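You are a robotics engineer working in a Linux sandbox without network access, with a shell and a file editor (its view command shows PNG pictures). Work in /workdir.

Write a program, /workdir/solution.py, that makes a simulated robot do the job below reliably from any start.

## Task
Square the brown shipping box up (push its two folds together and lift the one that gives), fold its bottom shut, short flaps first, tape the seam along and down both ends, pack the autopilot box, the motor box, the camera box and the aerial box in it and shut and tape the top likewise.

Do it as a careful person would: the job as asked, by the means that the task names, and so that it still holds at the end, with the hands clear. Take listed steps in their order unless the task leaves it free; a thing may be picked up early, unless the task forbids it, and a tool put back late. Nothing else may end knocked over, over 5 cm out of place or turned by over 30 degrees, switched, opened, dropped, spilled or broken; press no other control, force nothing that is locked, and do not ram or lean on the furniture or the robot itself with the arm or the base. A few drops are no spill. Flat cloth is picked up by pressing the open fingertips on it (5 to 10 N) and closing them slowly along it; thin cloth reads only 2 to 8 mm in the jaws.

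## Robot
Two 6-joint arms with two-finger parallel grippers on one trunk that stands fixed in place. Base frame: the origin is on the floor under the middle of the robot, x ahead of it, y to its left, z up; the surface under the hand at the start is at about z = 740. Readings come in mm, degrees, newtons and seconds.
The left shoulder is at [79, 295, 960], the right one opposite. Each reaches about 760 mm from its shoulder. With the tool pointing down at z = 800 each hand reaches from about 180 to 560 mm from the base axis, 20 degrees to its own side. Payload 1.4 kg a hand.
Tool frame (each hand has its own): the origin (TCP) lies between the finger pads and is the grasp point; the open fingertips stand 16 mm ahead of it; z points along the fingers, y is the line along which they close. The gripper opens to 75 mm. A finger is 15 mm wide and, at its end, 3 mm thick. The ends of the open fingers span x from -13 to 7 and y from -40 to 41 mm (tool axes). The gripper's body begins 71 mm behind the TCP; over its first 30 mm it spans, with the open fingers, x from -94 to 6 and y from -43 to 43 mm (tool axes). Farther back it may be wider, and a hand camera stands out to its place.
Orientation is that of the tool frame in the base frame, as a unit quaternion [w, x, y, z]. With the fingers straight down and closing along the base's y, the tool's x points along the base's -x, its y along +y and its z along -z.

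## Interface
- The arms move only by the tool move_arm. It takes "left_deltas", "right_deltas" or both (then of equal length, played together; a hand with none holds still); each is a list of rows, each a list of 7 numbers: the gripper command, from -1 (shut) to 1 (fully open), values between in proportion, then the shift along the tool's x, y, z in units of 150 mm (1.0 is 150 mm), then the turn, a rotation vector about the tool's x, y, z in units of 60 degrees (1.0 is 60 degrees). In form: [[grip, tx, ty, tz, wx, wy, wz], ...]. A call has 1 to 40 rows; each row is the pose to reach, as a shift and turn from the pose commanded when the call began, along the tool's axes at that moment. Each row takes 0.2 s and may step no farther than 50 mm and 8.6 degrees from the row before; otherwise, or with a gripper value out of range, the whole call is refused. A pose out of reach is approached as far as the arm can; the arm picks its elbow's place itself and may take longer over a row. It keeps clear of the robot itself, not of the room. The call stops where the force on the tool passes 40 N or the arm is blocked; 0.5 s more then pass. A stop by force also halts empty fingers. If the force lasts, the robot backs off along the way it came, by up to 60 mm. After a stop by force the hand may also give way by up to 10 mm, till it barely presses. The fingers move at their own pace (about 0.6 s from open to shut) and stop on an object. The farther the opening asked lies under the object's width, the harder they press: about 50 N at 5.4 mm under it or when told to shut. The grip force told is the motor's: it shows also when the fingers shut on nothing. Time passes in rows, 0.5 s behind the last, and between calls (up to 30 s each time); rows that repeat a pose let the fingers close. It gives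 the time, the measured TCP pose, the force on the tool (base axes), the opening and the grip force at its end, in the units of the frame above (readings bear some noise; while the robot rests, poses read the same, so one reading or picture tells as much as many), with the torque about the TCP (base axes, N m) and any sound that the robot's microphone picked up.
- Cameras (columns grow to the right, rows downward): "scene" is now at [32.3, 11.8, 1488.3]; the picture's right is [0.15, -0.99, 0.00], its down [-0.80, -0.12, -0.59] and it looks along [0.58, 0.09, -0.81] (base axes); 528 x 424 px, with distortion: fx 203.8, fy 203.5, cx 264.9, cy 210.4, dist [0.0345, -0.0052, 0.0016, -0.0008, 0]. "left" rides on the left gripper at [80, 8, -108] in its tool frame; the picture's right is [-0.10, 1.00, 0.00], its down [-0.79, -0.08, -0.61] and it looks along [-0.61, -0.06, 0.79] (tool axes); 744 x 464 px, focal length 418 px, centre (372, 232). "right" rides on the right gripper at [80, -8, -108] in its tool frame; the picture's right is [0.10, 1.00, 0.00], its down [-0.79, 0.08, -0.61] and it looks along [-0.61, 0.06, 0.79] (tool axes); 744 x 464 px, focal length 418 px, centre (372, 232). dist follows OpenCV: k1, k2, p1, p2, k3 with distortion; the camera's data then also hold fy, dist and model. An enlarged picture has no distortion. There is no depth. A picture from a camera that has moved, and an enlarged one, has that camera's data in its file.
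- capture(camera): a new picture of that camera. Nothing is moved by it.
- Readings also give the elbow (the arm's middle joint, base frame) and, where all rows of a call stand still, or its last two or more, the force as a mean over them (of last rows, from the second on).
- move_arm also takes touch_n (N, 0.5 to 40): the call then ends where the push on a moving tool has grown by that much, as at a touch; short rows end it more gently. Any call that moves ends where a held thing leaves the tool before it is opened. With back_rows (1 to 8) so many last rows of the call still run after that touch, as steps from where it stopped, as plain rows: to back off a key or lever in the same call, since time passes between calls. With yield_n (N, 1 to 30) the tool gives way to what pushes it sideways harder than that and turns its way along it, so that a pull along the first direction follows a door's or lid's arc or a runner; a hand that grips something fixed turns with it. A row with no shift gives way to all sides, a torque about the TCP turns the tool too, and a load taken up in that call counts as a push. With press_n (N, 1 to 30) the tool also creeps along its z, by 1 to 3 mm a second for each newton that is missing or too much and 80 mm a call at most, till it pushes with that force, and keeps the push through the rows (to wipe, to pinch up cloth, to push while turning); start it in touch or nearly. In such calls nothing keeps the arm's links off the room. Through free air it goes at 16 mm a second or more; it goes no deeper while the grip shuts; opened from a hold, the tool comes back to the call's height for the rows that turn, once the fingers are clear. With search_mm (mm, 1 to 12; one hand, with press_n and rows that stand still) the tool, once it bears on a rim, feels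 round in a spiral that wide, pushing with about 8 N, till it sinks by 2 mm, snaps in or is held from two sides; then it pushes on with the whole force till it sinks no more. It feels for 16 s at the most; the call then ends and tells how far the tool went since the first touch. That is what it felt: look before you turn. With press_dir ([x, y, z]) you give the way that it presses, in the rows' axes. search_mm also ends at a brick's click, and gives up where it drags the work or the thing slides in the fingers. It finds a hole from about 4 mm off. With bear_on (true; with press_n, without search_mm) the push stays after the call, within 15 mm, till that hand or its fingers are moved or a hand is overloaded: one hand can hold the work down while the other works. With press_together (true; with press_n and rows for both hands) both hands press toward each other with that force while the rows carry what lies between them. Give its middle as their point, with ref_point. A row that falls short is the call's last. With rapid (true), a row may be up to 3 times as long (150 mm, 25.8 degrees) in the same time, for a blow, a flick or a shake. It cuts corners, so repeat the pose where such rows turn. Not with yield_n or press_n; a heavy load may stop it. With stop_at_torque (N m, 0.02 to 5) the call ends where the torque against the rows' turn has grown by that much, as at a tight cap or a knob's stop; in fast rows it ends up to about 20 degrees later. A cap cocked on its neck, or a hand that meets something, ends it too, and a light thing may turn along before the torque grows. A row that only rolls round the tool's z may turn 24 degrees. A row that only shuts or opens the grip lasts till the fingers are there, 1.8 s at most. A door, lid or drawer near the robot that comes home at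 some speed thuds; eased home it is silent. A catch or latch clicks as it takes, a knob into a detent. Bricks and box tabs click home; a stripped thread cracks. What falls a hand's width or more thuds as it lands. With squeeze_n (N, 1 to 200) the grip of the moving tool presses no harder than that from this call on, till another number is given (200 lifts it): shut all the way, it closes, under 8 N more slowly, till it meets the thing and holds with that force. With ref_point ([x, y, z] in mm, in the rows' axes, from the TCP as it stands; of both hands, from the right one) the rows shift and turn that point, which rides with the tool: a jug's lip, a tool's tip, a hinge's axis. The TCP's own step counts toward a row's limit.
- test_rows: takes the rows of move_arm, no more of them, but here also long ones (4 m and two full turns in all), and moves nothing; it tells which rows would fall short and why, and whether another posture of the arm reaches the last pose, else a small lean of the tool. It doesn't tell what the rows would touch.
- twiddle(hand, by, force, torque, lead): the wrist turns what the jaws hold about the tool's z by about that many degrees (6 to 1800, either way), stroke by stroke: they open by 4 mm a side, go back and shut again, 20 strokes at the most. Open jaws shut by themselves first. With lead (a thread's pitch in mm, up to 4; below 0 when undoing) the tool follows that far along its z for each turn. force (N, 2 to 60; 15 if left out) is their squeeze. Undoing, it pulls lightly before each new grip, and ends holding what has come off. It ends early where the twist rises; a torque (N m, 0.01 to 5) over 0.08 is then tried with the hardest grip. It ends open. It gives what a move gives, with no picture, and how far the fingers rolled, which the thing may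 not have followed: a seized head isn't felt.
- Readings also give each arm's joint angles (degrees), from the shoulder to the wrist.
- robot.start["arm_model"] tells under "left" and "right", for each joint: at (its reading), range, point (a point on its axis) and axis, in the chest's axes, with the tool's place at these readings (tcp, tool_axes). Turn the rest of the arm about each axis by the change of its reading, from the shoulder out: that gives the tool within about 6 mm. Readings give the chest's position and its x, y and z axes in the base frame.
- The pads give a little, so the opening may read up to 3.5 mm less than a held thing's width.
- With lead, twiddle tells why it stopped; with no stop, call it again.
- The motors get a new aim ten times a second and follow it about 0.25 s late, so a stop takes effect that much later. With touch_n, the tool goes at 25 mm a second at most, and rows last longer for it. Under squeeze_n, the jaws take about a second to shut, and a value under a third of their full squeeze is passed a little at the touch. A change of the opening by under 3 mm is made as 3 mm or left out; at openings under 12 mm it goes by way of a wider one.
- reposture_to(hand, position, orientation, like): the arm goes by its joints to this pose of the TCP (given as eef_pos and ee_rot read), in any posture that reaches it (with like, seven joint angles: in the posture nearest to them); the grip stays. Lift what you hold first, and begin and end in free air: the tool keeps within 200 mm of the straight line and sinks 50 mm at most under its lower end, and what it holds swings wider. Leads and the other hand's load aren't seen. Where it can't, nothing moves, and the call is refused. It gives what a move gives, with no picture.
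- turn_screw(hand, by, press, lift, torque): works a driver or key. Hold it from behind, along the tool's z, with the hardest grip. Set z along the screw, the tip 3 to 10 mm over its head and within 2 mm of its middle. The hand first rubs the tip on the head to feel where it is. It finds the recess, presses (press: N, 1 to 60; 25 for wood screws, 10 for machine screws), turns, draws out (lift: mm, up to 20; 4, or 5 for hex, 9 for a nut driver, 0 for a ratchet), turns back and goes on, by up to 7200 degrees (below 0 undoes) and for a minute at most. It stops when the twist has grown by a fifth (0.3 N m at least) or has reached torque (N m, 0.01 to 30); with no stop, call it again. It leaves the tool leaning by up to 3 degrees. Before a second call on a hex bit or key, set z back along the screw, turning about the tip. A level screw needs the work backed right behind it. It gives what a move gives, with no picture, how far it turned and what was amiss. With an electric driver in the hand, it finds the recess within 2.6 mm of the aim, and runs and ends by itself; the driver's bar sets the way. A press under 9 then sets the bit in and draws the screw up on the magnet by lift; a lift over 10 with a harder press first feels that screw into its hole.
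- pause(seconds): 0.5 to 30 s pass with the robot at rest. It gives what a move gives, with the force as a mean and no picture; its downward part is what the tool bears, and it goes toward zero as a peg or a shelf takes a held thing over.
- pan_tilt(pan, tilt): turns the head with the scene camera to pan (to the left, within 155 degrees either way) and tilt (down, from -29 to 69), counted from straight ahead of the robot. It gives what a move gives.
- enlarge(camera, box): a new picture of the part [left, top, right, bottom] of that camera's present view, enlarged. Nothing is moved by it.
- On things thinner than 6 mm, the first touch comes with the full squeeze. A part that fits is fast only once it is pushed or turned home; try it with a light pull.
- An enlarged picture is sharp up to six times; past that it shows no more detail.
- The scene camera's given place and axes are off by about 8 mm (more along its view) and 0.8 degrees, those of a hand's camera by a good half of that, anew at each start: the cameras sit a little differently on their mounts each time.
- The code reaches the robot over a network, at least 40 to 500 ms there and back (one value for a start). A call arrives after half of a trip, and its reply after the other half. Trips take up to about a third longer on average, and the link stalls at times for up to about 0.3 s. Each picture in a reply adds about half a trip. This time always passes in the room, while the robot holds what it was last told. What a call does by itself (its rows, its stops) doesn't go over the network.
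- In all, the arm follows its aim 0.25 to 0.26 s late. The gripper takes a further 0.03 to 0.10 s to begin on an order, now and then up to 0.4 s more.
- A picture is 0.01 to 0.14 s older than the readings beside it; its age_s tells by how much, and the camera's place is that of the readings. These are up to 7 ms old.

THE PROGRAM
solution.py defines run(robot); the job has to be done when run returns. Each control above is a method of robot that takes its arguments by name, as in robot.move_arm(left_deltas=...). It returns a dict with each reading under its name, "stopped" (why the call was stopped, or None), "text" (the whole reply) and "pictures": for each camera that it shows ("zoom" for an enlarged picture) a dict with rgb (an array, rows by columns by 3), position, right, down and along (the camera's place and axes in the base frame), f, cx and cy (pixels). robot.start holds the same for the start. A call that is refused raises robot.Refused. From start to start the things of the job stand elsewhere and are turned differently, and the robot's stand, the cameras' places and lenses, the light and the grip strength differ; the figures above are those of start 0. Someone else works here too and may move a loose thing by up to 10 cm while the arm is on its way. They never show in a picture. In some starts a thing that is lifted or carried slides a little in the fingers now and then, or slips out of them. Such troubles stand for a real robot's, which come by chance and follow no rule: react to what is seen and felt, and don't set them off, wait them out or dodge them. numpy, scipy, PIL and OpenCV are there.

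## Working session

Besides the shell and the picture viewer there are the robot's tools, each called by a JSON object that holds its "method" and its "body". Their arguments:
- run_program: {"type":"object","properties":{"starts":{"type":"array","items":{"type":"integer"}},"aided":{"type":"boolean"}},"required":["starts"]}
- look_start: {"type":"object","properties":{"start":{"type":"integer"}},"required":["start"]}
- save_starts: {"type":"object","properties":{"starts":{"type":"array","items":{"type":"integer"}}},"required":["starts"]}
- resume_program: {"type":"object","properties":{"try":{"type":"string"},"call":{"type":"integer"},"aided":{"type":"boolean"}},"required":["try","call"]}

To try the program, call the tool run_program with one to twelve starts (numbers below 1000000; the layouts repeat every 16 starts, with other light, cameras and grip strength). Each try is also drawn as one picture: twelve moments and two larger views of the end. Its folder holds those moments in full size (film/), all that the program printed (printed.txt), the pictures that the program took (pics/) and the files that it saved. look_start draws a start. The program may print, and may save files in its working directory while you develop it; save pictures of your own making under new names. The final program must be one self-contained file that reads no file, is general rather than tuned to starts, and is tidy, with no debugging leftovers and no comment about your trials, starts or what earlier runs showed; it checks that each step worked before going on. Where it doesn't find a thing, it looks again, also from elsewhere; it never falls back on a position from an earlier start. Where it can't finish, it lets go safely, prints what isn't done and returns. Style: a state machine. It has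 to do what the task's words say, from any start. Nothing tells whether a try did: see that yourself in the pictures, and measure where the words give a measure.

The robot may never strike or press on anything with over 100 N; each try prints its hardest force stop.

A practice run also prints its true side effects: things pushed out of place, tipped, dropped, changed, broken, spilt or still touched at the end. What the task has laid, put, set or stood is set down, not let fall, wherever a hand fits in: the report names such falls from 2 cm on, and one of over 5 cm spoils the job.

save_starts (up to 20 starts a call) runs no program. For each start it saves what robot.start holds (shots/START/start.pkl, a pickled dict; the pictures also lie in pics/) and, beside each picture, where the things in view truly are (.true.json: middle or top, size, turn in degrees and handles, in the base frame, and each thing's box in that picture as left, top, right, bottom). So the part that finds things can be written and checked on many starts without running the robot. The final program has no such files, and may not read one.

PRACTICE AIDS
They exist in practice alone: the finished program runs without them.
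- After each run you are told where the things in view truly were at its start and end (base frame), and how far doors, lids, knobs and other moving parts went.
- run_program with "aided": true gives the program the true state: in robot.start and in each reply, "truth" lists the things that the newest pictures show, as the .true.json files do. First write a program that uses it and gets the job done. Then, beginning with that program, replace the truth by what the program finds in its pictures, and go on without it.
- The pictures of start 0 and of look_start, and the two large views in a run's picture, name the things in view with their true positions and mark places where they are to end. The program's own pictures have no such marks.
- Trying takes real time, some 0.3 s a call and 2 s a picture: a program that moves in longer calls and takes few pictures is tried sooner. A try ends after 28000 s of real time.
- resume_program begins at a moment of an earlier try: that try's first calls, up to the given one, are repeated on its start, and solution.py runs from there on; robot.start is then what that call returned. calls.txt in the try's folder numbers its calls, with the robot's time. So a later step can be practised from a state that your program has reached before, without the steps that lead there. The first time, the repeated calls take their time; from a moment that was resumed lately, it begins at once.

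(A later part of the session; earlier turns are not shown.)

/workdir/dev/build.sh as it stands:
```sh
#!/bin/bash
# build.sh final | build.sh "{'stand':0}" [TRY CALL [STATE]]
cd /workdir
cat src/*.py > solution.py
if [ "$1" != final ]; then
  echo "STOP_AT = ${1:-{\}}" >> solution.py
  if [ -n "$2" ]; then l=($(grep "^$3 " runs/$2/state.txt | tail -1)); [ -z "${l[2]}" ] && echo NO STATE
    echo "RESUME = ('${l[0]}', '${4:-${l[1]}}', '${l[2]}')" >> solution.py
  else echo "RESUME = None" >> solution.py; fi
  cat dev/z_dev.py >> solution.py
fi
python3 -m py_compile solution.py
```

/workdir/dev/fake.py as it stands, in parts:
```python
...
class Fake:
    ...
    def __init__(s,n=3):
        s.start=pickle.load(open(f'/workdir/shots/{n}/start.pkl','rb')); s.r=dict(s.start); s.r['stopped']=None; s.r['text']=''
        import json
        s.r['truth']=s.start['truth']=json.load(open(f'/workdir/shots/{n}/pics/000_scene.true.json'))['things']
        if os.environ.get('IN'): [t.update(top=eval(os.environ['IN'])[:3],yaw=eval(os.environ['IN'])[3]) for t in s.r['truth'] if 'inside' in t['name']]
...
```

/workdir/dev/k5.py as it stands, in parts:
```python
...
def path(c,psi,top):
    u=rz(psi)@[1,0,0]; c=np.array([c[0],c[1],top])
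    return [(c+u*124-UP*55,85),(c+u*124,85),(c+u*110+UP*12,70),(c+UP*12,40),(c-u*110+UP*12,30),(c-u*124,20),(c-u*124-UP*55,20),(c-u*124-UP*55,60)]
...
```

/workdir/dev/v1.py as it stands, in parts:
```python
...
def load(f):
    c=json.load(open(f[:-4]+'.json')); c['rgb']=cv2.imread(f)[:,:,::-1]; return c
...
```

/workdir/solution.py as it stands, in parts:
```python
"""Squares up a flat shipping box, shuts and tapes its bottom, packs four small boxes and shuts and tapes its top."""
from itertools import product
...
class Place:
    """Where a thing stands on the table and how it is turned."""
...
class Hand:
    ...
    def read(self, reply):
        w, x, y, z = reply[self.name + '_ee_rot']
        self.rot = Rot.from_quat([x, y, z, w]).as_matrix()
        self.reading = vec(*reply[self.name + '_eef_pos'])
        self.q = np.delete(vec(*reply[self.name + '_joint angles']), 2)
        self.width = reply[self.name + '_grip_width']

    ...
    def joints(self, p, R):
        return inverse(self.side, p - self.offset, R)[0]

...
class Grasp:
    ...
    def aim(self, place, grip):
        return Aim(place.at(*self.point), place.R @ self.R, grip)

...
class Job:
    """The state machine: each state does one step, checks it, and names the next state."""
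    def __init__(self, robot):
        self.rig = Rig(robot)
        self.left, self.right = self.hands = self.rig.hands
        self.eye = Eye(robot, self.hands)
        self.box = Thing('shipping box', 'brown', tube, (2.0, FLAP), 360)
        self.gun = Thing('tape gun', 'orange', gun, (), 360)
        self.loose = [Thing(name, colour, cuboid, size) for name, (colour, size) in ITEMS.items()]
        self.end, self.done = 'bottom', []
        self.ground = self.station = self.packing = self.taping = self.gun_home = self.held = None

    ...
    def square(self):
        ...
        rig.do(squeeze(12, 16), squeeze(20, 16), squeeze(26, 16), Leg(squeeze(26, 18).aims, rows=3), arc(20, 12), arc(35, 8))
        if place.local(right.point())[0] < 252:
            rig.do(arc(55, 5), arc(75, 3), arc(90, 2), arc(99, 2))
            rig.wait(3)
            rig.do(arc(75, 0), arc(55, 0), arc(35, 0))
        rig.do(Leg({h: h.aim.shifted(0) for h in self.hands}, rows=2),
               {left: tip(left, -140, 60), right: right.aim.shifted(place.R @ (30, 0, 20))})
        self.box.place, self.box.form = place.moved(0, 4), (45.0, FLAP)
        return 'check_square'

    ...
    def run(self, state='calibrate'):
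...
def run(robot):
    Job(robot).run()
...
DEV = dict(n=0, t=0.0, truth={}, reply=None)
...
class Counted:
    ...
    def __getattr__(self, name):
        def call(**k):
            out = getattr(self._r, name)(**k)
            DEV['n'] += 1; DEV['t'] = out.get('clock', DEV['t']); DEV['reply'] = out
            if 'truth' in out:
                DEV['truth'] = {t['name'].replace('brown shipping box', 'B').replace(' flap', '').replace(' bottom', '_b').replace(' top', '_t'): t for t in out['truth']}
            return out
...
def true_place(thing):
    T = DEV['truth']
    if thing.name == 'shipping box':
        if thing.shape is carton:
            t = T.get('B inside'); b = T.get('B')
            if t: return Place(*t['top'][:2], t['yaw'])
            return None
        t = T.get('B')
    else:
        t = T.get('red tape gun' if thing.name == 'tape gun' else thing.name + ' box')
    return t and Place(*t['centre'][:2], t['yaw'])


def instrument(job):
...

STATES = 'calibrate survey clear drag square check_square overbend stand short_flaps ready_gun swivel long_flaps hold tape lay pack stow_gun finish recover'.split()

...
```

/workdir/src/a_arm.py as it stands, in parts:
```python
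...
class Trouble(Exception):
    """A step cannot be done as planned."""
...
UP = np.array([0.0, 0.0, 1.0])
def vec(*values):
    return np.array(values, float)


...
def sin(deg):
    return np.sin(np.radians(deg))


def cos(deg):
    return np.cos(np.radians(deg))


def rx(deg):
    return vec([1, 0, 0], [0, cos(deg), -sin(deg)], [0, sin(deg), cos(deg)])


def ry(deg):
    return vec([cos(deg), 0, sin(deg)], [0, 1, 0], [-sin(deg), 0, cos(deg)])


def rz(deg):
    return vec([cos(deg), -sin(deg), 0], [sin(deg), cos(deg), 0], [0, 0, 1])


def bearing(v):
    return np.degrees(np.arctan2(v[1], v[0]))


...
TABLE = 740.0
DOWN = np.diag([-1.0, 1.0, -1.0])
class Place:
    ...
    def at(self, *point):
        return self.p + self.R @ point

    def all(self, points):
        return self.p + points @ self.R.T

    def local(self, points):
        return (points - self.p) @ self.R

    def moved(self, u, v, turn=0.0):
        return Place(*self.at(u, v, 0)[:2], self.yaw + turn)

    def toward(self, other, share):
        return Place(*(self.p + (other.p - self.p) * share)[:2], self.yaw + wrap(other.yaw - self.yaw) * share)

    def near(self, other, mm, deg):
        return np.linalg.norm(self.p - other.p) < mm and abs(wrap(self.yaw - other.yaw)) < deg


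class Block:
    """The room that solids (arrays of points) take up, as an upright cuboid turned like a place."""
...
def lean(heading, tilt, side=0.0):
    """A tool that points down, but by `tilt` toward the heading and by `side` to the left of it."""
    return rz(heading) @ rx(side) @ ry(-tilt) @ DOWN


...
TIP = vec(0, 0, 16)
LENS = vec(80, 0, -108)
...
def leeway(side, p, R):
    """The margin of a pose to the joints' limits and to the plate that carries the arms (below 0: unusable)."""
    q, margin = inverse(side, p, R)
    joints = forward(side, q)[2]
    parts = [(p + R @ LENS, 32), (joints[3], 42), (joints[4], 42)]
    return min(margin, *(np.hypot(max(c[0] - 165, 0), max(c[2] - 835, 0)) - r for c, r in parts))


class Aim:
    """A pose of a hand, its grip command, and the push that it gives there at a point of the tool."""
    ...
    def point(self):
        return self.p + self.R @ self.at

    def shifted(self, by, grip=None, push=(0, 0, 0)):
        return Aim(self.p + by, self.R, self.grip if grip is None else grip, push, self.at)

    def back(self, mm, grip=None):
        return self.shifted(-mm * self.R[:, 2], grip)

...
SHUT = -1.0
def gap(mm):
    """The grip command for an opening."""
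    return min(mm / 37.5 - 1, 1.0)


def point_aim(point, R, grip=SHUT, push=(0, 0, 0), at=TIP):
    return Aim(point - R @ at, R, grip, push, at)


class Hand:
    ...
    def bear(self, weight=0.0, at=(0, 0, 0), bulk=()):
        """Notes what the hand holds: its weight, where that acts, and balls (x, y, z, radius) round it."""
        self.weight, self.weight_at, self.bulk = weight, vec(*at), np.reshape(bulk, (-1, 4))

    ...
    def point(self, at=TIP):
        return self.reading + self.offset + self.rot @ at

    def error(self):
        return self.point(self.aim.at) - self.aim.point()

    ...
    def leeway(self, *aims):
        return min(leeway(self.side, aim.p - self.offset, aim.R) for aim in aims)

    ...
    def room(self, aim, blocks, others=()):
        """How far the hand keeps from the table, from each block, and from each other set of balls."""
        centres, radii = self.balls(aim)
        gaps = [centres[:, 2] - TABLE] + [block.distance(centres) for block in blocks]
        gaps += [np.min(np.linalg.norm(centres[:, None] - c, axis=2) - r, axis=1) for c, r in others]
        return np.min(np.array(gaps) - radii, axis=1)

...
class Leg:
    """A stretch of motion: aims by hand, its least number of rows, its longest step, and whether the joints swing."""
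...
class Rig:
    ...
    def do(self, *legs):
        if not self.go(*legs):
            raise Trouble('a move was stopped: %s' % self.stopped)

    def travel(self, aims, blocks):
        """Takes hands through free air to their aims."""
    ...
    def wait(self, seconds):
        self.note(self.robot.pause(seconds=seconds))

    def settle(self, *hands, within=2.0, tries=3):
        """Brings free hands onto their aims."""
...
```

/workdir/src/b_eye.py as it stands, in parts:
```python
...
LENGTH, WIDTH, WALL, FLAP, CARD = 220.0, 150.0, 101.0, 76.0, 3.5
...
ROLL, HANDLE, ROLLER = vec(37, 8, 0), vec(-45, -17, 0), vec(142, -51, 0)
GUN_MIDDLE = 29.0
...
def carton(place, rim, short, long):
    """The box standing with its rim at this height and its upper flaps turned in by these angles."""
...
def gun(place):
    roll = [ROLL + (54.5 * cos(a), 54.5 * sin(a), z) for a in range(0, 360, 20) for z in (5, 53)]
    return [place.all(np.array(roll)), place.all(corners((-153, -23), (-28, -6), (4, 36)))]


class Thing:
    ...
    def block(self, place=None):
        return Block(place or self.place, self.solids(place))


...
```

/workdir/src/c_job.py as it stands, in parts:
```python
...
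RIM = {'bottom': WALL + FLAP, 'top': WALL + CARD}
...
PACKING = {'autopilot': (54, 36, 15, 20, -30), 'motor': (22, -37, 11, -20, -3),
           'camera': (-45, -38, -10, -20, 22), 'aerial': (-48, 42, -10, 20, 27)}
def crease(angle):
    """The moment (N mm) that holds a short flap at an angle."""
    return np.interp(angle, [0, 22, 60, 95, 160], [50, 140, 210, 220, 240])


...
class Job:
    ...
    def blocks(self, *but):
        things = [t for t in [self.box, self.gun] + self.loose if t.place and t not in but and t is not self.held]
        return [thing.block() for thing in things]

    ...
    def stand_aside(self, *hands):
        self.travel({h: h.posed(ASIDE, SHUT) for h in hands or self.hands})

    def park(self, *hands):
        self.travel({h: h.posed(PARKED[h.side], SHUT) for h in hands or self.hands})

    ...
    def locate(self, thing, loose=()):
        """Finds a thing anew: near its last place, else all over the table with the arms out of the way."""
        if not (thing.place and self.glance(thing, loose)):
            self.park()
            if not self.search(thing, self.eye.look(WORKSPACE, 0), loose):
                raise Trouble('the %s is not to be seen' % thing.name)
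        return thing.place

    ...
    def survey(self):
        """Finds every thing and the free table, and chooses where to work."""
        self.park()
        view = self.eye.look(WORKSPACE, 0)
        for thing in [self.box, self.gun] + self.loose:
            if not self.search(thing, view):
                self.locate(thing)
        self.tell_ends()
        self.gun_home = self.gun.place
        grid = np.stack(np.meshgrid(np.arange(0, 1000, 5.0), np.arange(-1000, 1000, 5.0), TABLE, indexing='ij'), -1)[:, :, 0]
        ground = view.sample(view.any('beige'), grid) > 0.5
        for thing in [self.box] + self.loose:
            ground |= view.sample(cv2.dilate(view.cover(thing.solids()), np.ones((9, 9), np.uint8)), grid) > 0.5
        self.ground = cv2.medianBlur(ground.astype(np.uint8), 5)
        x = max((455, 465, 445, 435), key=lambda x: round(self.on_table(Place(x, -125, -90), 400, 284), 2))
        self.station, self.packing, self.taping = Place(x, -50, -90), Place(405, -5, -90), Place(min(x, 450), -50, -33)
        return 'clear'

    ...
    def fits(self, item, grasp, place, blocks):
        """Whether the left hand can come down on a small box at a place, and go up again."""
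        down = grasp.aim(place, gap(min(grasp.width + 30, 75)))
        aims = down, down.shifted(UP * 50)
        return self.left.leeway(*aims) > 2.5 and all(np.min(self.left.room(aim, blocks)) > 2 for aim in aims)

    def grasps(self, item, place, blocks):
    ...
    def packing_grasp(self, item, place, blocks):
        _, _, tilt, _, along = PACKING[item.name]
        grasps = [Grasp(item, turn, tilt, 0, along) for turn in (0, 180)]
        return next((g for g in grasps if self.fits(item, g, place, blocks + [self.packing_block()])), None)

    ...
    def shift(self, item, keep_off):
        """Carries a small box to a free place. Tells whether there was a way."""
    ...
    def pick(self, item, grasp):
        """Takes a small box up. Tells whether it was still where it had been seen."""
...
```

```bash
cd /workdir; cat > dev/dry.py <<'E'
"""dry run of solution.py (dev build) with stub perception: dry.py LAYOUT [STATE]"""
import sys, pickle, os, json, glob, time, numpy as np
sys.path.insert(0,'/workdir'); n=int(sys.argv[1]); os.makedirs(f'/tmp/dry{n}',exist_ok=True); os.chdir(f'/tmp/dry{n}')
import solution as S
from scipy.spatial.transform import Rotation as Rot
EDGE=[(315,525),(215,325),(185,340),(250,485),(235,485),(220,490),(175,350),(325,490),(265,525),(265,325),(225,485),(250,390),(175,525),(310,485),(280,380),(300,485)][n]
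T={}
for f in glob.glob(f'/workdir/shots/{n}/pics/*.true.json'): T.update({t['name']:t for t in json.load(open(f))['things']})
if os.path.exists('/workdir/dev/extra.json'): X=json.load(open('/workdir/dev/extra.json')).get(str(n),{})
else: X={}
class Fake:
    class Refused(Exception): pass
    def __init__(s):
        s.start=pickle.load(open(f'/workdir/shots/{n}/start.pkl','rb')); s.r=dict(s.start); s.r.update(stopped=None,text='',clock=0); s.r.pop('truth',0); s.cmd={h:(np.array(s.r[h+'_eef_pos']),Rot.from_quat(np.roll(s.r[h+'_ee_rot'],-1)).as_matrix()) for h in ('left','right')}
    def move_arm(s,**k):
        for h in job.hands:
            if h.name+'_deltas' in k:
                rows=k[h.name+'_deltas']; assert len(rows)<=40
                p,R=h.aim.p,h.aim.R
                s.r[h.name+'_eef_pos']=list(p); s.r[h.name+'_ee_rot']=list(np.roll(Rot.from_matrix(R).as_quat(),1)); s.r[h.name+'_joint angles']=list(np.insert(h.joints(p,R),2,0))
                s.r[h.name+'_grip_width']=max(37.5*(1+rows[-1][0]),s.thick())
        s.r['clock']+=.2*len(rows)+.7; s.r['text']='heard: rip snap' if HEAR[0] else ''
        return dict(s.r)
    def thick(s):
        f=sys._getframe()
        while f:
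            if f.f_code.co_name in ('pick',) : return f.f_locals['grasp'].width
            if f.f_code.co_name in ('take_gun',) : return 22
            if f.f_code.co_name in ('stand','swivel','long_flaps') : return 2.5
            f=f.f_back
        return job.held.form[1] if job.held and job.held.form else 22 if job.held else 0
    def pause(s,seconds): s.r['clock']+=seconds; return dict(s.r)
    def __getattr__(s,n): return lambda **k: dict(s.r)
HEAR=[True]
job=S.Job(S.Counted(Fake()))
def true(th):
    k={'shipping box':'brown shipping box','tape gun':'red tape gun'}.get(th.name,th.name+' box')
    if k in X: return S.Place(*X[k])
    if k in T: return S.Place(*T[k]['centre'][:2],T[k]['yaw'])
    return S.Place(*{'brown shipping box':(420,-313 if n==1 else -130,0),'red tape gun':(500,-600 if n in (2,11,14) else -470,0)}[k])
class V:
    light=np.zeros((5,5))
    def sample(s,im,grid): return (grid[...,0]>EDGE[0])&(grid[...,1]<EDGE[1])&(grid[...,1]>EDGE[1]-1200)&~((grid[...,0]>(565 if n==6 else 700))&(grid[...,1]<-20))
    def any(s,*a): pass
    def cover(s,*a): return np.zeros((5,5),np.uint8)
    def fingertip(s,h): return np.zeros(2)
def glance(th,loose=()):
    th.place=th.place or true(th); return True
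job.glance=glance; job.search=lambda th,*a: glance(th); job.tell_ends=lambda: None
job.eye.look=lambda *a: V(); job.eye.turn=lambda *a: None
S.instrument(job); job.eye.calibrate=lambda s: None
for name in ('in_box','taped','flaps_down'):
    if hasattr(job,name): setattr(job,name,lambda *a: True)
t=time.time(); job.run(); 
L=open('log.txt').read().splitlines()
print(n,'cpu %.0f'%(time.time()-t),'t %.0f'%S.DEV['t'],'calls',S.DEV['n'],' '.join(l.split()[1] if l.split()[1]!='stop' else '|' for l in L if l.startswith('=='))[17:].replace('short_flaps','sh').replace('long_flaps','lo').replace('check_square','cs'),*[l for l in L if l.startswith('!!')][:1])
E
for n in 0 1 2 3; do python3 dev/dry.py $n 2>&1 | tail -4; done
```

```text
  File "/workdir/solution.py", line 1072, in run
    state = getattr(self, state)()
            ~~~~~~~^^^^^^^^^^^^^
AttributeError: 'Job' object has no attribute 'stand'
  File "/workdir/solution.py", line 1072, in run
    state = getattr(self, state)()
            ~~~~~~~^^^^^^^^^^^^^
AttributeError: 'Job' object has no attribute 'stand'
  File "/workdir/solution.py", line 1072, in run
    state = getattr(self, state)()
            ~~~~~~~^^^^^^^^^^^^^
AttributeError: 'Job' object has no attribute 'stand'
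clear: the aerial box cannot be moved out of the way
clear: the aerial box cannot be moved out of the way
clear: the aerial box cannot be moved out of the way
3 cpu 1 t 53 calls 27 clear clear clear clear clear !! Trouble the aerial box cannot be moved out of the way [('clear', 928)]
```

```bash
cd /workdir; cat > src/d_job.py <<'E'

    # ------------------------------------------------------------ turning the box over

    def stand(self):
        """Pinches both near short flaps of the lying box and turns it a quarter over, so that they point up."""
        rig, lying, foot = self.rig, self.box.place, WALL / 2 + self.box.form[1]
        skew = 92 * cos(self.box.form[0])

        def pinch(place, angle, grip, lift=0.0, back=0.0, skew=0.0):
            turn = rz(place.yaw + 90) @ ry(angle)
            middle = place.at(skew, 0, foot * sin(angle) + 77 * cos(angle) + lift)
            return {h: Aim(middle + turn @ (-107, 111 * h.side, 20), turn @ lean(0, 78), grip).back(back) for h in self.hands}

        def entering(v, inward, heading, up=0.0):
            return {h: point_aim(lying.at(skew - h.side * (111 - inward), v, 94 + up), lean(lying.yaw + 90 - heading * h.side, 78),
                                 gap(50), at=TIP - (0, 25 * h.side, 0)) for h in self.hands}

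        self.travel(entering(-140, -45, 42, 25))
        rig.do(entering(-140, 0, 38))
        rig.settle(*self.hands)
        rig.do(Leg(entering(-140, 22, 36), step=20), Leg(entering(-112, 24, 22), step=15),
               Leg(pinch(lying, 0, gap(50), skew=skew), step=12))
        rig.settle(*self.hands, tries=1)
        rig.do(Leg(pinch(lying, 0, SHUT, skew=skew), rows=4))
        for h in self.hands:
            h.bear(0.6)
        rig.do(Leg(pinch(lying, 4, SHUT, 6), rows=2),
               *(pinch(lying.toward(self.packing, a / 88), a, SHUT, 8) for a in (15, 30, 45, 60, 75, 88)))
        rig.settle(*self.hands, tries=1)
        for h in self.hands:
            h.bear()
        rig.do(Leg(pinch(self.packing, 90, SHUT, -1), step=5), Leg(pinch(self.packing, 90, gap(30), -1), rows=3),
               {h: aim.shifted(vec(-25, 0, 52)) for h, aim in pinch(self.packing, 78, gap(30)).items()} and
               {h: Aim(aim.p + (-12, 0, 48), lean(0, 12)) for h, aim in pinch(self.packing, 90, gap(30)).items()})
        self.box.place, self.box.shape, self.box.period = self.packing, carton, 180
        self.box.form = (RIM[self.end], 0.0, 0.0)
        self.stand_aside()
        self.locate(self.box)
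        return 'short_flaps' if self.end == 'bottom' else 'pack'

    def lay(self):
        """Takes the shut box between two fingertips, lets it swing round them, and lays it down, open end near."""
        rig = self.rig
        self.stand_aside()
        start = self.locate(self.box)
        end = self.station.moved(0, 17)

        def pins(share, z, force, wide=0.0):
            place = start.moved(0, -58).toward(end.moved(0, -33), share)
            aims = {}
            for h in self.hands:
                inward = place.R[:, 0] * h.side
                pitch = np.interp(share, [0, 1], (20, 30) if h is self.left else (48, 30))
                R = place.R @ rx(pitch) @ ry(-40 * h.side) @ rz(90) @ DOWN
                aims[h] = point_aim(place.at(0, 0, z) - inward * (113 + wide), R, SHUT, inward * force + UP * 0.08 * force)
            return aims

        self.travel(pins(0, 105, 0, 45))
        rig.do(pins(0, 88, 0, 18))
        rig.settle(*self.hands)
        rig.do(Leg(pins(0, 88, 0), step=10), Leg(pins(0, 88, 8), rows=3))
        rig.do(Leg(pins(0.1, 130, 8), step=12), Leg(pins(0.3, 160, 8), step=10), Leg(pins(0.5, 172, 8), step=10),
               Leg(pins(1, 172, 8), step=20), Leg(pins(1, 134, 8), step=8), Leg(pins(1, 134, 0), rows=2),
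               Leg(pins(1, 140, 0, 40), step=15))
        self.end = 'top'
        self.box.place, self.box.shape, self.box.period, self.box.form = self.station, tube, 360, (90.0, CARD)
        self.stand_aside()
        self.locate(self.box)
        return 'stand'

    def swivel(self):
        """Slides and turns the standing box by a long flap to where both hands can work along its seam."""
        h, rig = self.left, self.rig
        start, rim = self.box.place, self.box.form[0]
        if start.near(self.taping, 14, 6):
            return 'long_flaps'

        def pinch(share, grip, up=0.0):
            place = start.toward(self.taping, share)
            return {h: Aim(place.at(-30, -76, rim + 56 + up), lean(place.yaw, 40), grip)}

        self.travel(pinch(0, gap(46), 55))
        rig.do(Leg(pinch(0, gap(46)), step=20))
        rig.settle(h, tries=2)
        rig.do(Leg(pinch(0, SHUT), rows=4), *(Leg(pinch(share, SHUT, 2), step=15) for share in (0.3, 0.6, 1)), pinch(1, SHUT))
        rig.settle(h, tries=2)
        rig.do(Leg(pinch(1, gap(46)), rows=3), pinch(1, gap(46), 55))
        self.box.place = self.taping
        self.stand_aside(h)
        self.locate(self.box)
        return 'swivel'

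    # ------------------------------------------------------------ folding the flaps

    def short_flaps(self):
        """Pushes both short flaps in at once, far enough that they stay down."""
        rig, place, rim = self.rig, self.box.place, self.box.form[0]
        most = 152 if self.end == 'bottom' else 145

        def push(angle, share=1.0, off=3.0, radius=58.0):
            aims = {}
            for h in self.hands:
                inward = place.R[:, 0] * h.side
                along, across = inward * sin(angle) + UP * cos(angle), inward * cos(angle) - UP * sin(angle)
                tip = place.at(0, -5, rim - 4) - inward * 108 + along * radius - across * off
                R = lean(bearing(inward), np.interp(angle, [0, 90, 135, 160], [50, 33, 20, 14]), 15 * h.side)
                aims[h] = point_aim(tip, R, SHUT, across * share * crease(angle) / radius)
            return aims

        self.travel(push(0, 0, 50, 62))
        rig.do(push(0, 0, 18))
        rig.settle(*self.hands)
        rig.do(*(Leg(push(a), step=12) for a in (0, 22, 45, 68, 90, 112, 133, most)))
        rig.wait(4)
        rig.do(push(120, 0.5), push(90, 0), push(50, 0), push(15, 0, 20, 85))
        self.box.form = (rim, 90.0, 0.0)
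        self.stand_aside()
        self.locate(self.box)
        return 'ready_gun' if self.end == 'bottom' else 'swivel'

    def long_flaps(self):
        """Pinches each long flap at its near end and creases it."""
        h, rig, place, rim = self.left, self.rig, self.box.place, self.box.form[0]

        def pinch(side, angle, grip, back=0.0, press=0.0):
            turn = place.R @ rx(side * angle)
            spot = place.at(0, 75 * side, rim - 0.5) + turn @ (-95, 0, 54)
            return {h: Aim(spot, turn @ lean(0, 80 if side > 0 else 65), grip, -UP * press).back(back)}

        for side in (-1, 1):
            self.travel(pinch(side, 0, gap(45), 60))
            rig.do(Leg(pinch(side, 0, gap(45)), step=20))
            rig.settle(h, tries=2)
            rig.do(Leg(pinch(side, 0, SHUT), rows=4), *(pinch(side, a, SHUT, press=4) for a in (0, 25, 50, 80)))
            rig.wait(4)
            rig.do(pinch(side, 45, SHUT), Leg(pinch(side, 45, gap(19)), rows=3), pinch(side, 45, gap(19), 60))
        self.box.form = (rim, 90.0, 45.0)
        self.stand_aside(h)
        self.locate(self.box)
        return 'hold'

    def hold(self):
        """Presses both long flaps shut under the spread fingers of the left hand."""
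        h, rig, place, rim = self.left, self.rig, self.box.place, self.box.form[0]

        def press(z, opening, force):
            return {h: point_aim(place.at(-58, 0, rim + 1.5 + z), lean(place.yaw, 40), gap(opening), -UP * force)}

        self.travel(press(90, 75, 0))
        rig.do(press(55, 75, 0))
        rig.settle(h)
        rig.do(Leg(press(25, 75, 10), step=10), Leg(press(3, 58, 18), step=10), Leg(press(3, 48, 18), rows=3))
        if h.error()[2] > 9:
            raise Trouble('the long flaps do not shut')
        self.box.form = (rim, 90.0, 90.0)
        self.glance(self.box)
        return 'tape'

    # ------------------------------------------------------------ the tape gun

    def gun_grasp(self, taping):
        """The jaws on the handle, in the gun's axes: turned for taping, or as it can be taken where it first lies."""
        return lean(0, 12) @ rz(180) if taping else lean(0, 25)

    def gun_aim(self, place, taping, grip):
        return Aim(place.at(*HANDLE + UP * GUN_MIDDLE), place.R @ self.gun_grasp(taping), grip)

    def take_gun(self, taping):
        h, rig = self.right, self.rig
        down = self.gun_aim(self.locate(self.gun), taping, gap(60))
        self.travel({h: down.back(60)})
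        rig.settle(h)
        rig.do(Leg({h: down}, step=18))
        rig.settle(h, tries=2)
        if h.error()[2] < 9:
            rig.do(Leg({h: Aim(grip=SHUT)}, rows=4))
        if not 16 < h.width < 28:
            rig.do(Leg({h: Aim(grip=gap(60))}, rows=3), {h: down.back(60)})
            raise Trouble('the tape gun was missed')
        axes = self.gun_grasp(taping)
        parts = vec([*ROLL, 50], [*ROLLER, 20], [105, -30, 0, 30], [-140, -17, 0, 20], [-95, -17, 0, 20])
        h.bear(5.5, vec(55, 17, 0) @ axes, np.c_[(parts[:, :3] - HANDLE) @ axes, parts[:, 3]])
        self.held = self.gun
        rig.do(Leg({h: down.shifted(UP * 40, SHUT)}, rows=3))

    def leave_gun(self, place, taping):
        h, rig = self.right, self.rig
        down = self.gun_aim(place, taping, SHUT)
        self.travel({h: down.shifted(UP * 40)})
        rig.settle(h, tries=1)
        rig.do(Leg({h: down}, step=8))
        h.bear()
        self.gun.place, self.held = place, None
        rig.do(Leg({h: down}, rows=2), Leg({h: Aim(grip=gap(60))}, rows=3), {h: down.back(70, gap(60))})
        self.stand_aside(h)

    def gun_rest(self):
        """Where the gun waits, turned so that it can be taken for taping."""
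        return Place(460, -480, 55).moved(*-HANDLE[:2])

    def ready_gun(self):
        self.park(self.right)
        self.take_gun(False)
        self.leave_gun(self.gun_rest(), False)
        return 'swivel'

    def stow_gun(self):
        self.park(self.right)
        if self.locate(self.gun).near(self.gun_home, 25, 12):
            return 'finish'
        self.take_gun(False)
        self.leave_gun(self.gun_home, False)
        return 'stow_gun'

    def tape(self):
        """Rolls the tape up the far wall, along the seam and down the near wall, hearing it unwind bit by bit."""
        left, right, rig = self.left, self.right, self.rig
        place, top = self.box.place, self.box.form[0] + 1.5
        self.park(right)
        self.take_gun(True)
        axes = lean(0, 17) @ rz(180)
        roller, off = (ROLLER - HANDLE) @ axes, np.zeros(3)

        def gun_at(u, z, pitch, push=(0, 0, 0)):
            R = place.R @ ry(pitch) @ rx(90) @ axes
            return {right: point_aim(place.at(*off + (u, 0, top + z)), R, SHUT, place.R @ push, roller)}

        def felt():
            return place.local(right.point(roller)) - off - UP * top

        def roll(spots, inward, force, bits):
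            """Presses the roller on at the spots (u, z, pitch) in turn till so many bits have ripped off the roll."""
            inward, laid, quiet = vec(*inward), 0, 0
            for u, z, pitch in spots:
                rig.do(Leg(gun_at(u, z, pitch, inward * force), rows=1 if laid or quiet else 3))
                quiet += 1
                if 'rip' in rig.heard:
                    laid, quiet = laid + 1, 1
                if laid == bits:
                    break
            return laid

        self.travel(gun_at(160, -20, 85))
        rig.do(gun_at(148, -62, 85))
        rig.settle(right)
        rig.do(Leg(gun_at(125.5, -62, 85), step=8))
        laid = roll([(125.5, z, 85) for z in range(-62, 12, 6)], (-1, 0, 0), 7, 3)
        off[0] += felt()[0] - 125.5
        rig.do(Leg({right: right.aim.shifted(0)}, rows=2), gun_at(138, 30, 80), gun_at(104, 30, 75), gun_at(104, 12, 75))
        pitch = lambda u: np.interp(u, [-100, 30, 104], [32, 70, 75])
        laid += roll([(u, 12, pitch(u)) for u in range(104, 0, -8)], (0, 0, -1), 9, 5)
        u0 = place.local(right.aim.point())[0] - off[0]
        rig.do(Leg({left: left.aim.shifted(place.R @ (-10, 0, 0))}, rows=3), {left: left.aim.shifted(place.R @ (-70, 90, 50), SHUT)})
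        self.stand_aside(left)
        laid += roll([(u, 12, pitch(u)) for u in np.arange(u0 - 8, -125, -8)], (0, 0, -1), 9, 7)
        off[2] += felt()[2] - 12

        def pin(z, push=(0, 0, 0)):
            return {left: point_aim(place.at(30, 35, top + z), lean(place.yaw, 25, -35), SHUT, place.R @ push)}

        self.travel(pin(45))
        rig.do(Leg(pin(0), step=15), pin(0, (0, 0, -14)))
        rig.do(Leg({right: right.aim.shifted(0)}, rows=2), gun_at(-110, 30, 30), gun_at(-145, 25, 25), gun_at(-142, -7, 25))
        rig.settle(right)
        rig.do(Leg(gun_at(-125.5, -7, 25), step=8), pin(0, (-4, 0, -14)))
        laid += roll([(-125.5, z, 25) for z in range(-7, -75, -6)], (1, 0, 0), 7, 3)
        z = place.local(right.aim.point())[2] - off[2] - top
        for tilt in (45, 52, 58, 64):
            rig.do(gun_at(-125.5, z, tilt, (5, 0, 0)))
            if 'snap' in rig.heard:
                break
        rig.do(Leg({**gun_at(-125.5, z, tilt), **pin(0, (0, 0, -14))}, rows=2), gun_at(-150, z + 20, 50), gun_at(-150, 45, 45),
               Leg(pin(0), rows=3), pin(45))
        print('tape bits', laid)
        self.stand_aside(left)
        self.leave_gun(self.gun_rest(), True)
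        return 'lay' if self.end == 'bottom' else 'stow_gun'

    # ------------------------------------------------------------ packing

    def pack(self):
        """Puts the next small box in."""
        if not self.loose:
            self.stand_aside()
            self.locate(self.box)
            return 'short_flaps'
        h, rig, item = self.left, self.rig, self.loose[0]
        self.park(h)
        place = self.locate(self.box)
        grasp = self.packing_grasp(item, self.locate(item), self.blocks(item))
        if not grasp:
            if not self.shift(item, [self.box.block()]):
                raise Trouble('the %s box cannot be reached' % item.name)
            return 'pack'
        self.pick(item, grasp)
        u, v, tilt, side, along = PACKING[item.name]

        def over(share, up):
            turn = place.R @ rx(side * share)
            middle = place.at(u - 8 * np.sign(u) * (1 - share), v * share, 2 * CARD + up + item.form[1] / 2 * abs(sin(side * share)))
            return Aim(middle + turn @ (along, 0, grasp.point[2]), turn @ lean(0, tilt), SHUT)

        self.travel({h: over(0.3, 200)})
        rig.settle(h)
        rig.do(Leg({h: over(0.3, 130)}, step=20), Leg({h: over(0.6, 55)}, step=15))
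        rig.settle(h, tries=1)
        rig.do(Leg({h: over(1, 15)}, step=10), Leg({h: over(1, -2)}, step=6))
        h.bear()
        self.held, wide = None, gap(grasp.width + 9)
        self.loose.remove(item)
        rig.do(Leg({h: Aim(grip=wide)}, rows=3), Leg({h: over(0.8, 40).shifted(0, wide)}, step=12),
               Leg({h: over(0.4, 100).shifted(0, gap(20))}, step=20), {h: over(0.3, 185)})
        return 'pack'

    def finish(self):
        self.park()
        self.locate(self.box)
        return None
E
dev/build.sh "{}"; for n in 0 1 2 3; do python3 dev/dry.py $n 2>&1 | tail -1; done
```

```text
0 cpu 3 t 108 calls 42 clear clear drag drag square cs overbend cs stand stand stand !! Trouble the left hand finds no way to [330 146 862] [('stand', 1074), ('travel', 732), ('travel', 363), ('route', 273)]
1 cpu 3 t 191 calls 69 clear clear clear clear clear drag drag drag square cs overbend cs stand stand stand !! Trouble the left hand finds no way to [320 146 862] [('stand', 1074), ('travel', 732), ('travel', 363), ('route', 273)]
2 cpu 3 t 173 calls 66 clear clear clear clear clear drag drag square cs overbend cs stand stand stand !! Trouble the left hand finds no way to [320 146 862] [('stand', 1074), ('travel', 732), ('travel', 363), ('route', 273)]
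3 cpu 1 t 53 calls 27 clear clear clear clear clear !! Trouble the aerial box cannot be moved out of the way [('clear', 928)]
```

```bash
cd /workdir; cat > dev/S.py <<'E'
import glob,pickle,json
exec(''.join(open(f).read() for f in sorted(glob.glob('/workdir/src/*.py'))))
np.set_printoptions(precision=0,suppress=True,linewidth=200)
class _R:
    start=pickle.load(open('/workdir/shots/3/start.pkl','rb'))
job=Job(_R()); L,R=job.hands
def lw(h,a): return '%s%s%.0f'%(h.name[0],h.joints(a.p,a.R),h.leeway(a))
E
cat > /tmp/t.py <<'E'
exec(open('/workdir/dev/S.py').read())
def pinch(place,angle,rel,foot=126.5,lift=0,dz=20):
    turn=rz(place.yaw+90)@ry(angle); middle=place.at(0,0,foot*sin(angle)+77*cos(angle)+lift)
    return {h:Aim(middle+turn@(-107,111*h.side,dz),turn@lean(0,90-rel)) for h in (L,R)}
def entering(lying,v,inward,heading,rel,up=0):
    return {h: point_aim(lying.at(- h.side * (111 - inward), v, 94 + up), lean(lying.yaw + 90 - heading * h.side, 90-rel), gap(50), at=TIP - (0, 25 * h.side, 0)) for h in (L,R)}
for x in (435,455):
  for y in (-50,):
    P=Place(x,y,-90)
    print(x,y,'pinch',*[lw(h,a) for h,a in pinch(P,0,12).items()])
    for args in ((-140,-45,42,12,25),(-140,-45,42,25,25),(-140,0,38,12),(-140,22,36,12),(-140,22,25,12),(-140,22,25,22),(-112,24,22,12)):
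        print('  ',args,*[lw(h,a) for h,a in entering(P,*args).items()])
for x,y in ((405,-5),(405,20),(385,0),(420,0)):
    print(x,y,*[lw(h,a) for h,a in pinch(Place(x,y,-90),90,12).items()])
E
python3 /tmp/t.py
```

```text
435 -50 pinch l[ 64.  28. 153. -65. 152.  23.]9 r[ 51.  31. 173. -96. 139.  14.]-8
   (-140, -45, 42, 12, 25) l[  26.   24.  183. -105.   75.   -3.]-17 r[-17.  10. 184. -82.  33. -19.]-9
   (-140, -45, 42, 25, 25) l[ 28. -15. 174. -43.  78.  -6.]1 r[ -9. -25. 174. -22.  45. -28.]1
   (-140, 0, 38, 12) l[  45.   40.  177. -114.   96.    1.]-26 r[   7.   68.  186. -150.   60.   -7.]-62
   (-140, 22, 36, 12) l[  51.   36.  173. -106.  105.    3.]-18 r[  20.   67.  185. -150.   74.   -3.]-62
   (-140, 22, 25, 12) l[ 61.  33. 171. -99. 125.   9.]-16 r[  36.   76.  186. -160.  101.    2.]-72
   (-140, 22, 25, 22) l[ 58.  11. 167. -63. 121.  14.]-23 r[ 35.   5. 185. -78.  99.   4.]-23
   (-112, 24, 22, 12) l[ 57.  32. 167. -94. 124.   8.]-6 r[  33.   51.  182. -130.  101.    2.]-42
455 -50 pinch l[ 61.  29. 151. -67. 148.  20.]21 r[ 46.  31. 170. -94. 135.  12.]-6
   (-140, -45, 42, 12, 25) l[ 23.  21. 179. -97.  72.  -4.]-9 r[-15.  12. 180. -81.  35. -17.]-5
   (-140, -45, 42, 25, 25) l[ 25.  -9. 170. -45.  75.  -7.]5 r[ -8. -17. 171. -28.  46. -27.]4
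   (-140, 0, 38, 12) l[  40.   36.  173. -108.   92.    0.]-20 r[   6.   49.  182. -127.   59.   -7.]-39
   (-140, 22, 36, 12) l[  47.   34.  170. -102.  101.    2.]-14 r[  17.   50.  182. -129.   72.   -4.]-41
   (-140, 22, 25, 12) l[ 56.  32. 169. -97. 120.   7.]-9 r[  31.   57.  183. -138.   96.    1.]-50
   (-140, 22, 25, 22) l[ 54.  13. 165. -63. 117.  12.]-3 r[ 30.   7. 181. -76.  95.   2.]-6
   (-112, 24, 22, 12) l[ 52.  32. 164. -92. 120.   7.]-4 r[  29.   42.  178. -119.   97.    2.]-31
405 -5 l[ 24.  63.  14. 114.  85.  23.]-27 r[ 23.  63.  14. 114.  85.  22.]-26
405 20 l[ 21.  63.  14. 114.  86.  20.]-26 r[ 25.  63.  14. 113.  85.  25.]-33
385 0 l[ 24.  61.  17. 113.  85.  24.]-25 r[ 24.  61.  17. 113.  85.  24.]-25
420 0 l[ 22.  64.  14. 113.  85.  22.]-38 r[ 22.  64.  14. 113.  85.  22.]-38
```

```bash
cd /workdir; cat > /tmp/t.py <<'E'
exec(open('/workdir/dev/S.py').read())
def pinch(place,angle,rel,foot=126.5,lift=0,dz=20):
    turn=rz(place.yaw+90)@ry(angle); middle=place.at(0,0,foot*sin(angle)+77*cos(angle)+lift)
    return {h:Aim(middle+turn@(-109,111*h.side,dz),turn@lean(0,90-rel)) for h in (L,R)}
def entering(lying,v,inward,heading,rel,z):
    return {h: point_aim(lying.at(- h.side * (111 - inward), v, z), lean(lying.yaw + 90 - heading * h.side, 90-rel), gap(50), at=TIP - (0, 25 * h.side, 0)) for h in (L,R)}
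m=lambda A:'%3.0f/%3.0f'%tuple(h.leeway(a) for h,a in A.items())
for x in (435,455):
  P=Place(x,-50,-90)
  for rel,z in ((20,820),(25,808),(30,798)):
    print(x,rel,'pinch',m(pinch(P,0,rel,dz=z-817)),'| enter',*[m(entering(P,v,i,hd,rel+dr,z-746)) for v,i,hd,dr in ((-137,-40,45,5),(-137,0,45,5),(-137,16,45,5),(-137,16,36,5),(-137,16,36,0),(-137,16,45,10),(-120,22,32,3),(-110,24,20,0))])
for x,y in ((405,-5),(390,0),(420,-20)):
  for foot in (126.5,54):
    print(x,y,foot,[(rel,m(pinch(Place(x,y,-90),90,rel,foot,8,-9))) for rel in (0,-10,-15,-20,-25)])
for a in (30,40,50):
    print(a,[(rel,m(pinch(Place(425,-25,-90),a,rel,126.5,8,-9))) for rel in (25,-15,-25)])
E
python3 /tmp/t.py
```

```text
435 20 pinch   0/  0 | enter  -0/ -2   5/ -3   7/ -3  -3/ -7  -1/-24  10/  0   8/ -5   1/-12
435 25 pinch  -3/ -3 | enter   3/  1   8/ -1  10/ -0  -4/ -4  -3/ -6  14/  4   7/ -2  -1/ -2
435 30 pinch  -5/ -5 | enter   7/  3  11/  3  14/  3  -4/ -4  -4/ -4  15/  7   6/  2  -2/ -2
455 20 pinch  20/  7 | enter   4/  3   8/  1  10/  1  10/ -2   3/-12  14/  5  12/ -0  15/ -6
455 25 pinch  17/  9 | enter   7/  5  12/  4  14/  4  13/  1  10/ -2  18/  8  15/  3  17/  2
455 30 pinch  15/ 12 | enter  11/  8  15/  7  17/  8  16/  4  13/  1  22/ 12  19/  6  18/  5
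405 -5 126.5 [(0, ' -1/  0'), (-10, ' 13/ 14'), (-15, ' 20/ 20'), (-20, ' 26/ 26'), (-25, ' 32/ 33')]
405 -5 54 [(0, ' 17/ 17'), (-10, ' 30/ 30'), (-15, ' 36/ 36'), (-20, ' 42/ 43'), (-25, ' 48/ 49')]
390 0 126.5 [(0, '  2/  2'), (-10, ' 15/ 15'), (-15, ' 21/ 21'), (-20, ' 27/ 27'), (-25, ' 33/ 33')]
390 0 54 [(0, ' 19/ 19'), (-10, ' 31/ 31'), (-15, ' 37/ 37'), (-20, ' 43/ 43'), (-25, ' 49/ 49')]
420 -20 126.5 [(0, ' -6/ -1'), (-10, ' 10/ 13'), (-15, ' 17/ 20'), (-20, ' 24/ 27'), (-25, ' 31/ 33')]
420 -20 54 [(0, ' 13/ 16'), (-10, ' 27/ 30'), (-15, ' 34/ 36'), (-20, ' 40/ 43'), (-25, ' 47/ 49')]
30 [(25, ' 54/ 48'), (-15, ' 22/ 13'), (-25, ' 15/  5')]
40 [(25, ' 38/ 41'), (-15, ' 35/ 27'), (-25, ' 26/ 17')]
50 [(25, ' 23/ 26'), (-15, ' 49/ 41'), (-25, ' 39/ 31')]
```

```bash
cd /workdir; python3 - <<'E'
s=open('src/c_job.py').read()
s=s.replace('''        aims = down, down.shifted(UP * 50)
        return self.left.leeway(*aims) > 2.5 and all(np.min(self.left.room(aim, blocks)) > 2 for aim in aims)''','''        aims = down, down.shifted(UP * 50)
        return (self.left.leeway(*aims) > 2.5 and (down.p + down.R @ LENS)[2] > TABLE + 34
                and all(np.all(self.left.room(aim, blocks)[1:] > 2) for aim in aims))''')
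s=s.replace("max((455, 465, 445, 435), key","max((458, 468, 448), key")
open('src/c_job.py','w').write(s)
s=open('src/d_job.py').read()
a=s.index("    def stand(self):"); b=s.index("        self.box.place, self.box.shape, self.box.period = self.packing")
s=s[:a]+'''    def stand(self):
        """Pinches both near short flaps of the lying box and turns it a quarter over, so that they point up."""
        rig, foot, skew = self.rig, WALL / 2 + self.box.form[1], 58 * cos(self.box.form[0])
        lying = self.box.place.moved(0, max(0.0, 445 - self.box.place.x))

        def pinch(angle, pitch, grip=SHUT, lift=0.0):
            place = lying.moved(skew, 0).toward(self.packing, angle / 90)
            turn = rz(place.yaw + 90) @ ry(angle)
            middle = place.at(0, 0, foot * sin(angle) + 77 * cos(angle) + lift)
            return {h: Aim(middle + turn @ (-108, 111 * h.side, -13), turn @ lean(0, 90 - pitch), grip) for h in self.hands}

        def entering(v, inward, heading, pitch, up=0.0):
            return {h: point_aim(lying.at(skew - h.side * (111 - inward), v, 57 + up),
                                 lean(lying.yaw + 90 - heading * h.side, 90 - pitch), gap(50), at=TIP - (0, 25 * h.side, 0))
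                    for h in self.hands}

        self.travel(entering(-139, -45, 45, 38, 25))
        rig.do(entering(-139, -10, 45, 35))
        rig.settle(*self.hands)
        rig.do(Leg(entering(-139, 17, 45, 35), step=20), Leg(entering(-120, 22, 32, 30), step=15),
               Leg(entering(-110, 24, 20, 27), step=15), Leg(pinch(0, 27, gap(50)), step=12))
        rig.settle(*self.hands, tries=1)
        rig.do(Leg(pinch(0, 27), rows=4), *(pinch(angle, 27, lift=3) for angle in (15, 30, 45)))
        for h in self.hands:
            rig.do(Leg({h: pinch(45, 27, gap(14), 3)[h]}, rows=3), {h: pinch(45, -12, gap(14), 3)[h]})
            rig.settle(h, tries=1)
            rig.do(Leg({h: Aim(grip=SHUT)}, rows=3))
        rig.do(*(pinch(angle, -12, lift=9) for angle in (60, 75, 90)))
        rig.settle(*self.hands, tries=1)
        rig.do(Leg(pinch(90, -12, lift=-1), step=5), Leg(pinch(90, -12, gap(30), -1), rows=3),
               {h: aim.back(50) for h, aim in pinch(90, -12, gap(30)).items()})
'''+s[b:]
open('src/d_job.py','w').write(s)
E
dev/build.sh "{}"; for n in 0 1 2 3 4 5 6 7 8 9 10 11 12 13 14 15; do python3 dev/dry.py $n 2>&1 | tail -1 | cut -c1-330; done
```

```text
0 cpu 3 t 321 calls 132 clear clear drag drag square cs overbend cs stand sh ready_gun swivel swivel lo hold tape lay lay lay !! Trouble the right hand finds no way to [555 -198 853] [('lay', 1115), ('travel', 732), ('travel', 363), ('route', 273)]
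1 cpu 4 t 406 calls 159 clear clear clear clear clear drag drag drag square cs overbend cs stand sh ready_gun swivel swivel lo hold tape lay lay lay !! Trouble the right hand finds no way to [555 -198 853] [('lay', 1115), ('travel', 732), ('travel', 363), ('route', 273)]
2 cpu 3 t 386 calls 156 clear clear clear clear clear drag drag square cs overbend cs stand sh ready_gun swivel swivel lo hold tape lay lay lay !! Trouble the right hand finds no way to [555 -198 853] [('lay', 1115), ('travel', 732), ('travel', 363), ('route', 273)]
3 cpu 3 t 359 calls 148 clear clear clear clear drag drag square cs overbend cs stand sh ready_gun swivel swivel lo hold tape lay lay lay !! Trouble the right hand finds no way to [555 -198 853] [('lay', 1115), ('travel', 732), ('travel', 363), ('route', 273)]
4 cpu 3 t 343 calls 140 clear clear clear drag drag square cs overbend cs stand sh ready_gun swivel swivel lo hold tape lay lay lay !! Trouble the right hand finds no way to [555 -198 853] [('lay', 1115), ('travel', 732), ('travel', 363), ('route', 273)]
5 cpu 3 t 348 calls 140 clear clear clear drag drag square cs overbend cs stand sh ready_gun swivel swivel lo hold tape lay lay lay !! Trouble the right hand finds no way to [555 -198 853] [('lay', 1115), ('travel', 732), ('travel', 363), ('route', 273)]
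6 cpu 3 t 383 calls 156 clear clear clear clear clear drag drag square cs overbend cs stand sh ready_gun swivel swivel lo hold tape lay lay lay !! Trouble the right hand finds no way to [555 -198 853] [('lay', 1115), ('travel', 732), ('travel', 363), ('route', 273)]
7 cpu 3 t 358 calls 148 clear clear clear clear drag drag square cs overbend cs stand sh ready_gun swivel swivel lo hold tape lay lay lay !! Trouble the right hand finds no way to [555 -198 853] [('lay', 1115), ('travel', 732), ('travel', 363), ('route', 273)]
8 cpu 3 t 324 calls 132 clear clear drag drag square cs overbend cs stand sh ready_gun swivel swivel lo hold tape lay lay lay !! Trouble the right hand finds no way to [555 -198 853] [('lay', 1115), ('travel', 732), ('travel', 363), ('route', 273)]
9 cpu 2 t 75 calls 35 clear clear clear clear clear clear !! Trouble the motor box cannot be moved out of the way [('clear', 929)]
10 cpu 4 t 374 calls 151 clear clear clear clear drag drag drag square cs overbend cs stand sh ready_gun swivel swivel lo hold tape lay lay lay !! Trouble the right hand finds no way to [555 -198 853] [('lay', 1115), ('travel', 732), ('travel', 363), ('route', 273)]
11 cpu 3 t 384 calls 156 clear clear clear clear clear drag drag square cs overbend cs stand sh ready_gun swivel swivel lo hold tape lay lay lay !! Trouble the right hand finds no way to [555 -198 853] [('lay', 1115), ('travel', 732), ('travel', 363), ('route', 273)]
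12 cpu 3 t 319 calls 132 clear clear drag drag square cs overbend cs stand sh ready_gun swivel swivel lo hold tape lay lay lay !! Trouble the right hand finds no way to [555 -198 853] [('lay', 1115), ('travel', 732), ('travel', 363), ('route', 273)]
13 cpu 3 t 339 calls 140 clear clear clear drag drag square cs overbend cs stand sh ready_gun swivel swivel lo hold tape lay lay lay !! Trouble the right hand finds no way to [555 -198 853] [('lay', 1115), ('travel', 732), ('travel', 363), ('route', 273)]
14 cpu 3 t 372 calls 148 clear clear clear clear drag drag square cs overbend cs stand sh ready_gun swivel swivel lo hold tape lay lay lay !! Trouble the right hand finds no way to [555 -198 853] [('lay', 1115), ('travel', 732), ('travel', 363), ('route', 273)]
15 cpu 3 t 348 calls 140 clear clear clear drag drag square cs overbend cs stand sh ready_gun swivel swivel lo hold tape lay lay lay !! Trouble the right hand finds no way to [555 -198 853] [('lay', 1115), ('travel', 732), ('travel', 363), ('route', 273)]
```

```bash
cd /workdir; cat > /tmp/t.py <<'E'
exec(open('/workdir/dev/S.py').read())
start=Place(450,-50,-33); end=Place(458,-50,-90).moved(0,17)
def pin(h,share,z,pitch,ln,roll,wide=0):
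    place=start.moved(0,-58).toward(end.moved(0,-33),share); inward=place.R[:,0]*h.side
    return point_aim(place.at(0,0,z)-inward*(113+wide),place.R@rx(pitch)@ry(-ln*h.side)@rz(roll)@DOWN)
B=Block(start,carton(start,177,90,90))
for h in (L,R):
  for share,z,wide in ((0,105,45),(0,88,0),(.3,160,0),(.6,172,0),(1,172,0),(1,134,0),(1,140,40)):
    for ln in (32,40):
      print(h.name,share,z,ln,' '.join('%3.0f'%h.leeway(pin(h,share,z,p,ln,90,wide)) for p in range(-30,91,15)),'| room', h.room(pin(h,0,88,45,ln,90,0),[B]) if z==88 else '')
E
python3 /tmp/t.py
```

```text
left 0 105 32   6  10  11  11   8  -4 -32 -32 -62 | room 
left 0 105 40   2   8  11  13  14 -11 -32 -32 -62 | room 
left 0 88 32   7  11  13  14  13   2   0 -16 -62 | room [77. -5.]
left 0 88 40   3   9  14  17  13  -7  -7  -1 -62 | room [70. -4.]
left 0.3 160 32  37  38  40  42  44  46  31  17   7 | room 
left 0.3 160 40  31  35  39  44  43  41  29  20   3 | room 
left 0.6 172 32  31  44  55  61  52  43  34  27   1 | room 
left 0.6 172 40  40  51  62  53  45  36  29  22  -2 | room 
left 1 172 32 -32   4  29  51  65  50  36  26  -1 | room 
left 1 172 40 -20  13  35  54  59  48  36  26  -1 | room 
left 1 134 32 -24  13  37  59  61  46  33  19 -13 | room 
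left 1 134 40 -11  20  43  54  59  45  33  17 -12 | room 
left 1 140 32 -22  10  34  56  58  43  30  19 -15 | room 
left 1 140 40 -13  16  38  52  55  43  31  18 -14 | room 
right 0 105 32 -179 -150 -117 -85 -53 -26  -4  -9 -70 | room 
right 0 105 40 -192 -166 -138 -110 -84 -63 -50 -54 -71 | room 
right 0 88 32 -148 -116 -82 -46 -12  13  23  11 -62 | room [77. -5.]
right 0 88 40 -160 -132 -102 -71 -43 -19 -12 -32 -68 | room [70. -4.]
right 0.3 160 32 -133 -99 -60 -18  16  36  26  16  10 | room 
right 0.3 160 40 -137 -108 -74 -36  -1  20  21  10   1 | room 
right 0.6 172 32 -96 -59 -18  16  40  42  37  32   5 | room 
right 0.6 172 40 -95 -61 -22   9  32  34  28  22   9 | room 
right 1 172 32 -29  -0  23  44  60  45  30  18  -7 | room 
right 1 172 40 -29   3  25  46  50  46  32  21  -5 | room 
right 1 134 32 -25   8  31  52  56  40  26  16 -21 | room 
right 1 134 40 -17  10  32  49  50  41  28  17 -18 | room 
right 1 140 32 -28   3  26  47  56  41  27  16 -20 | room 
right 1 140 40 -26   4  26  47  46  43  30  19 -16 | room 
```

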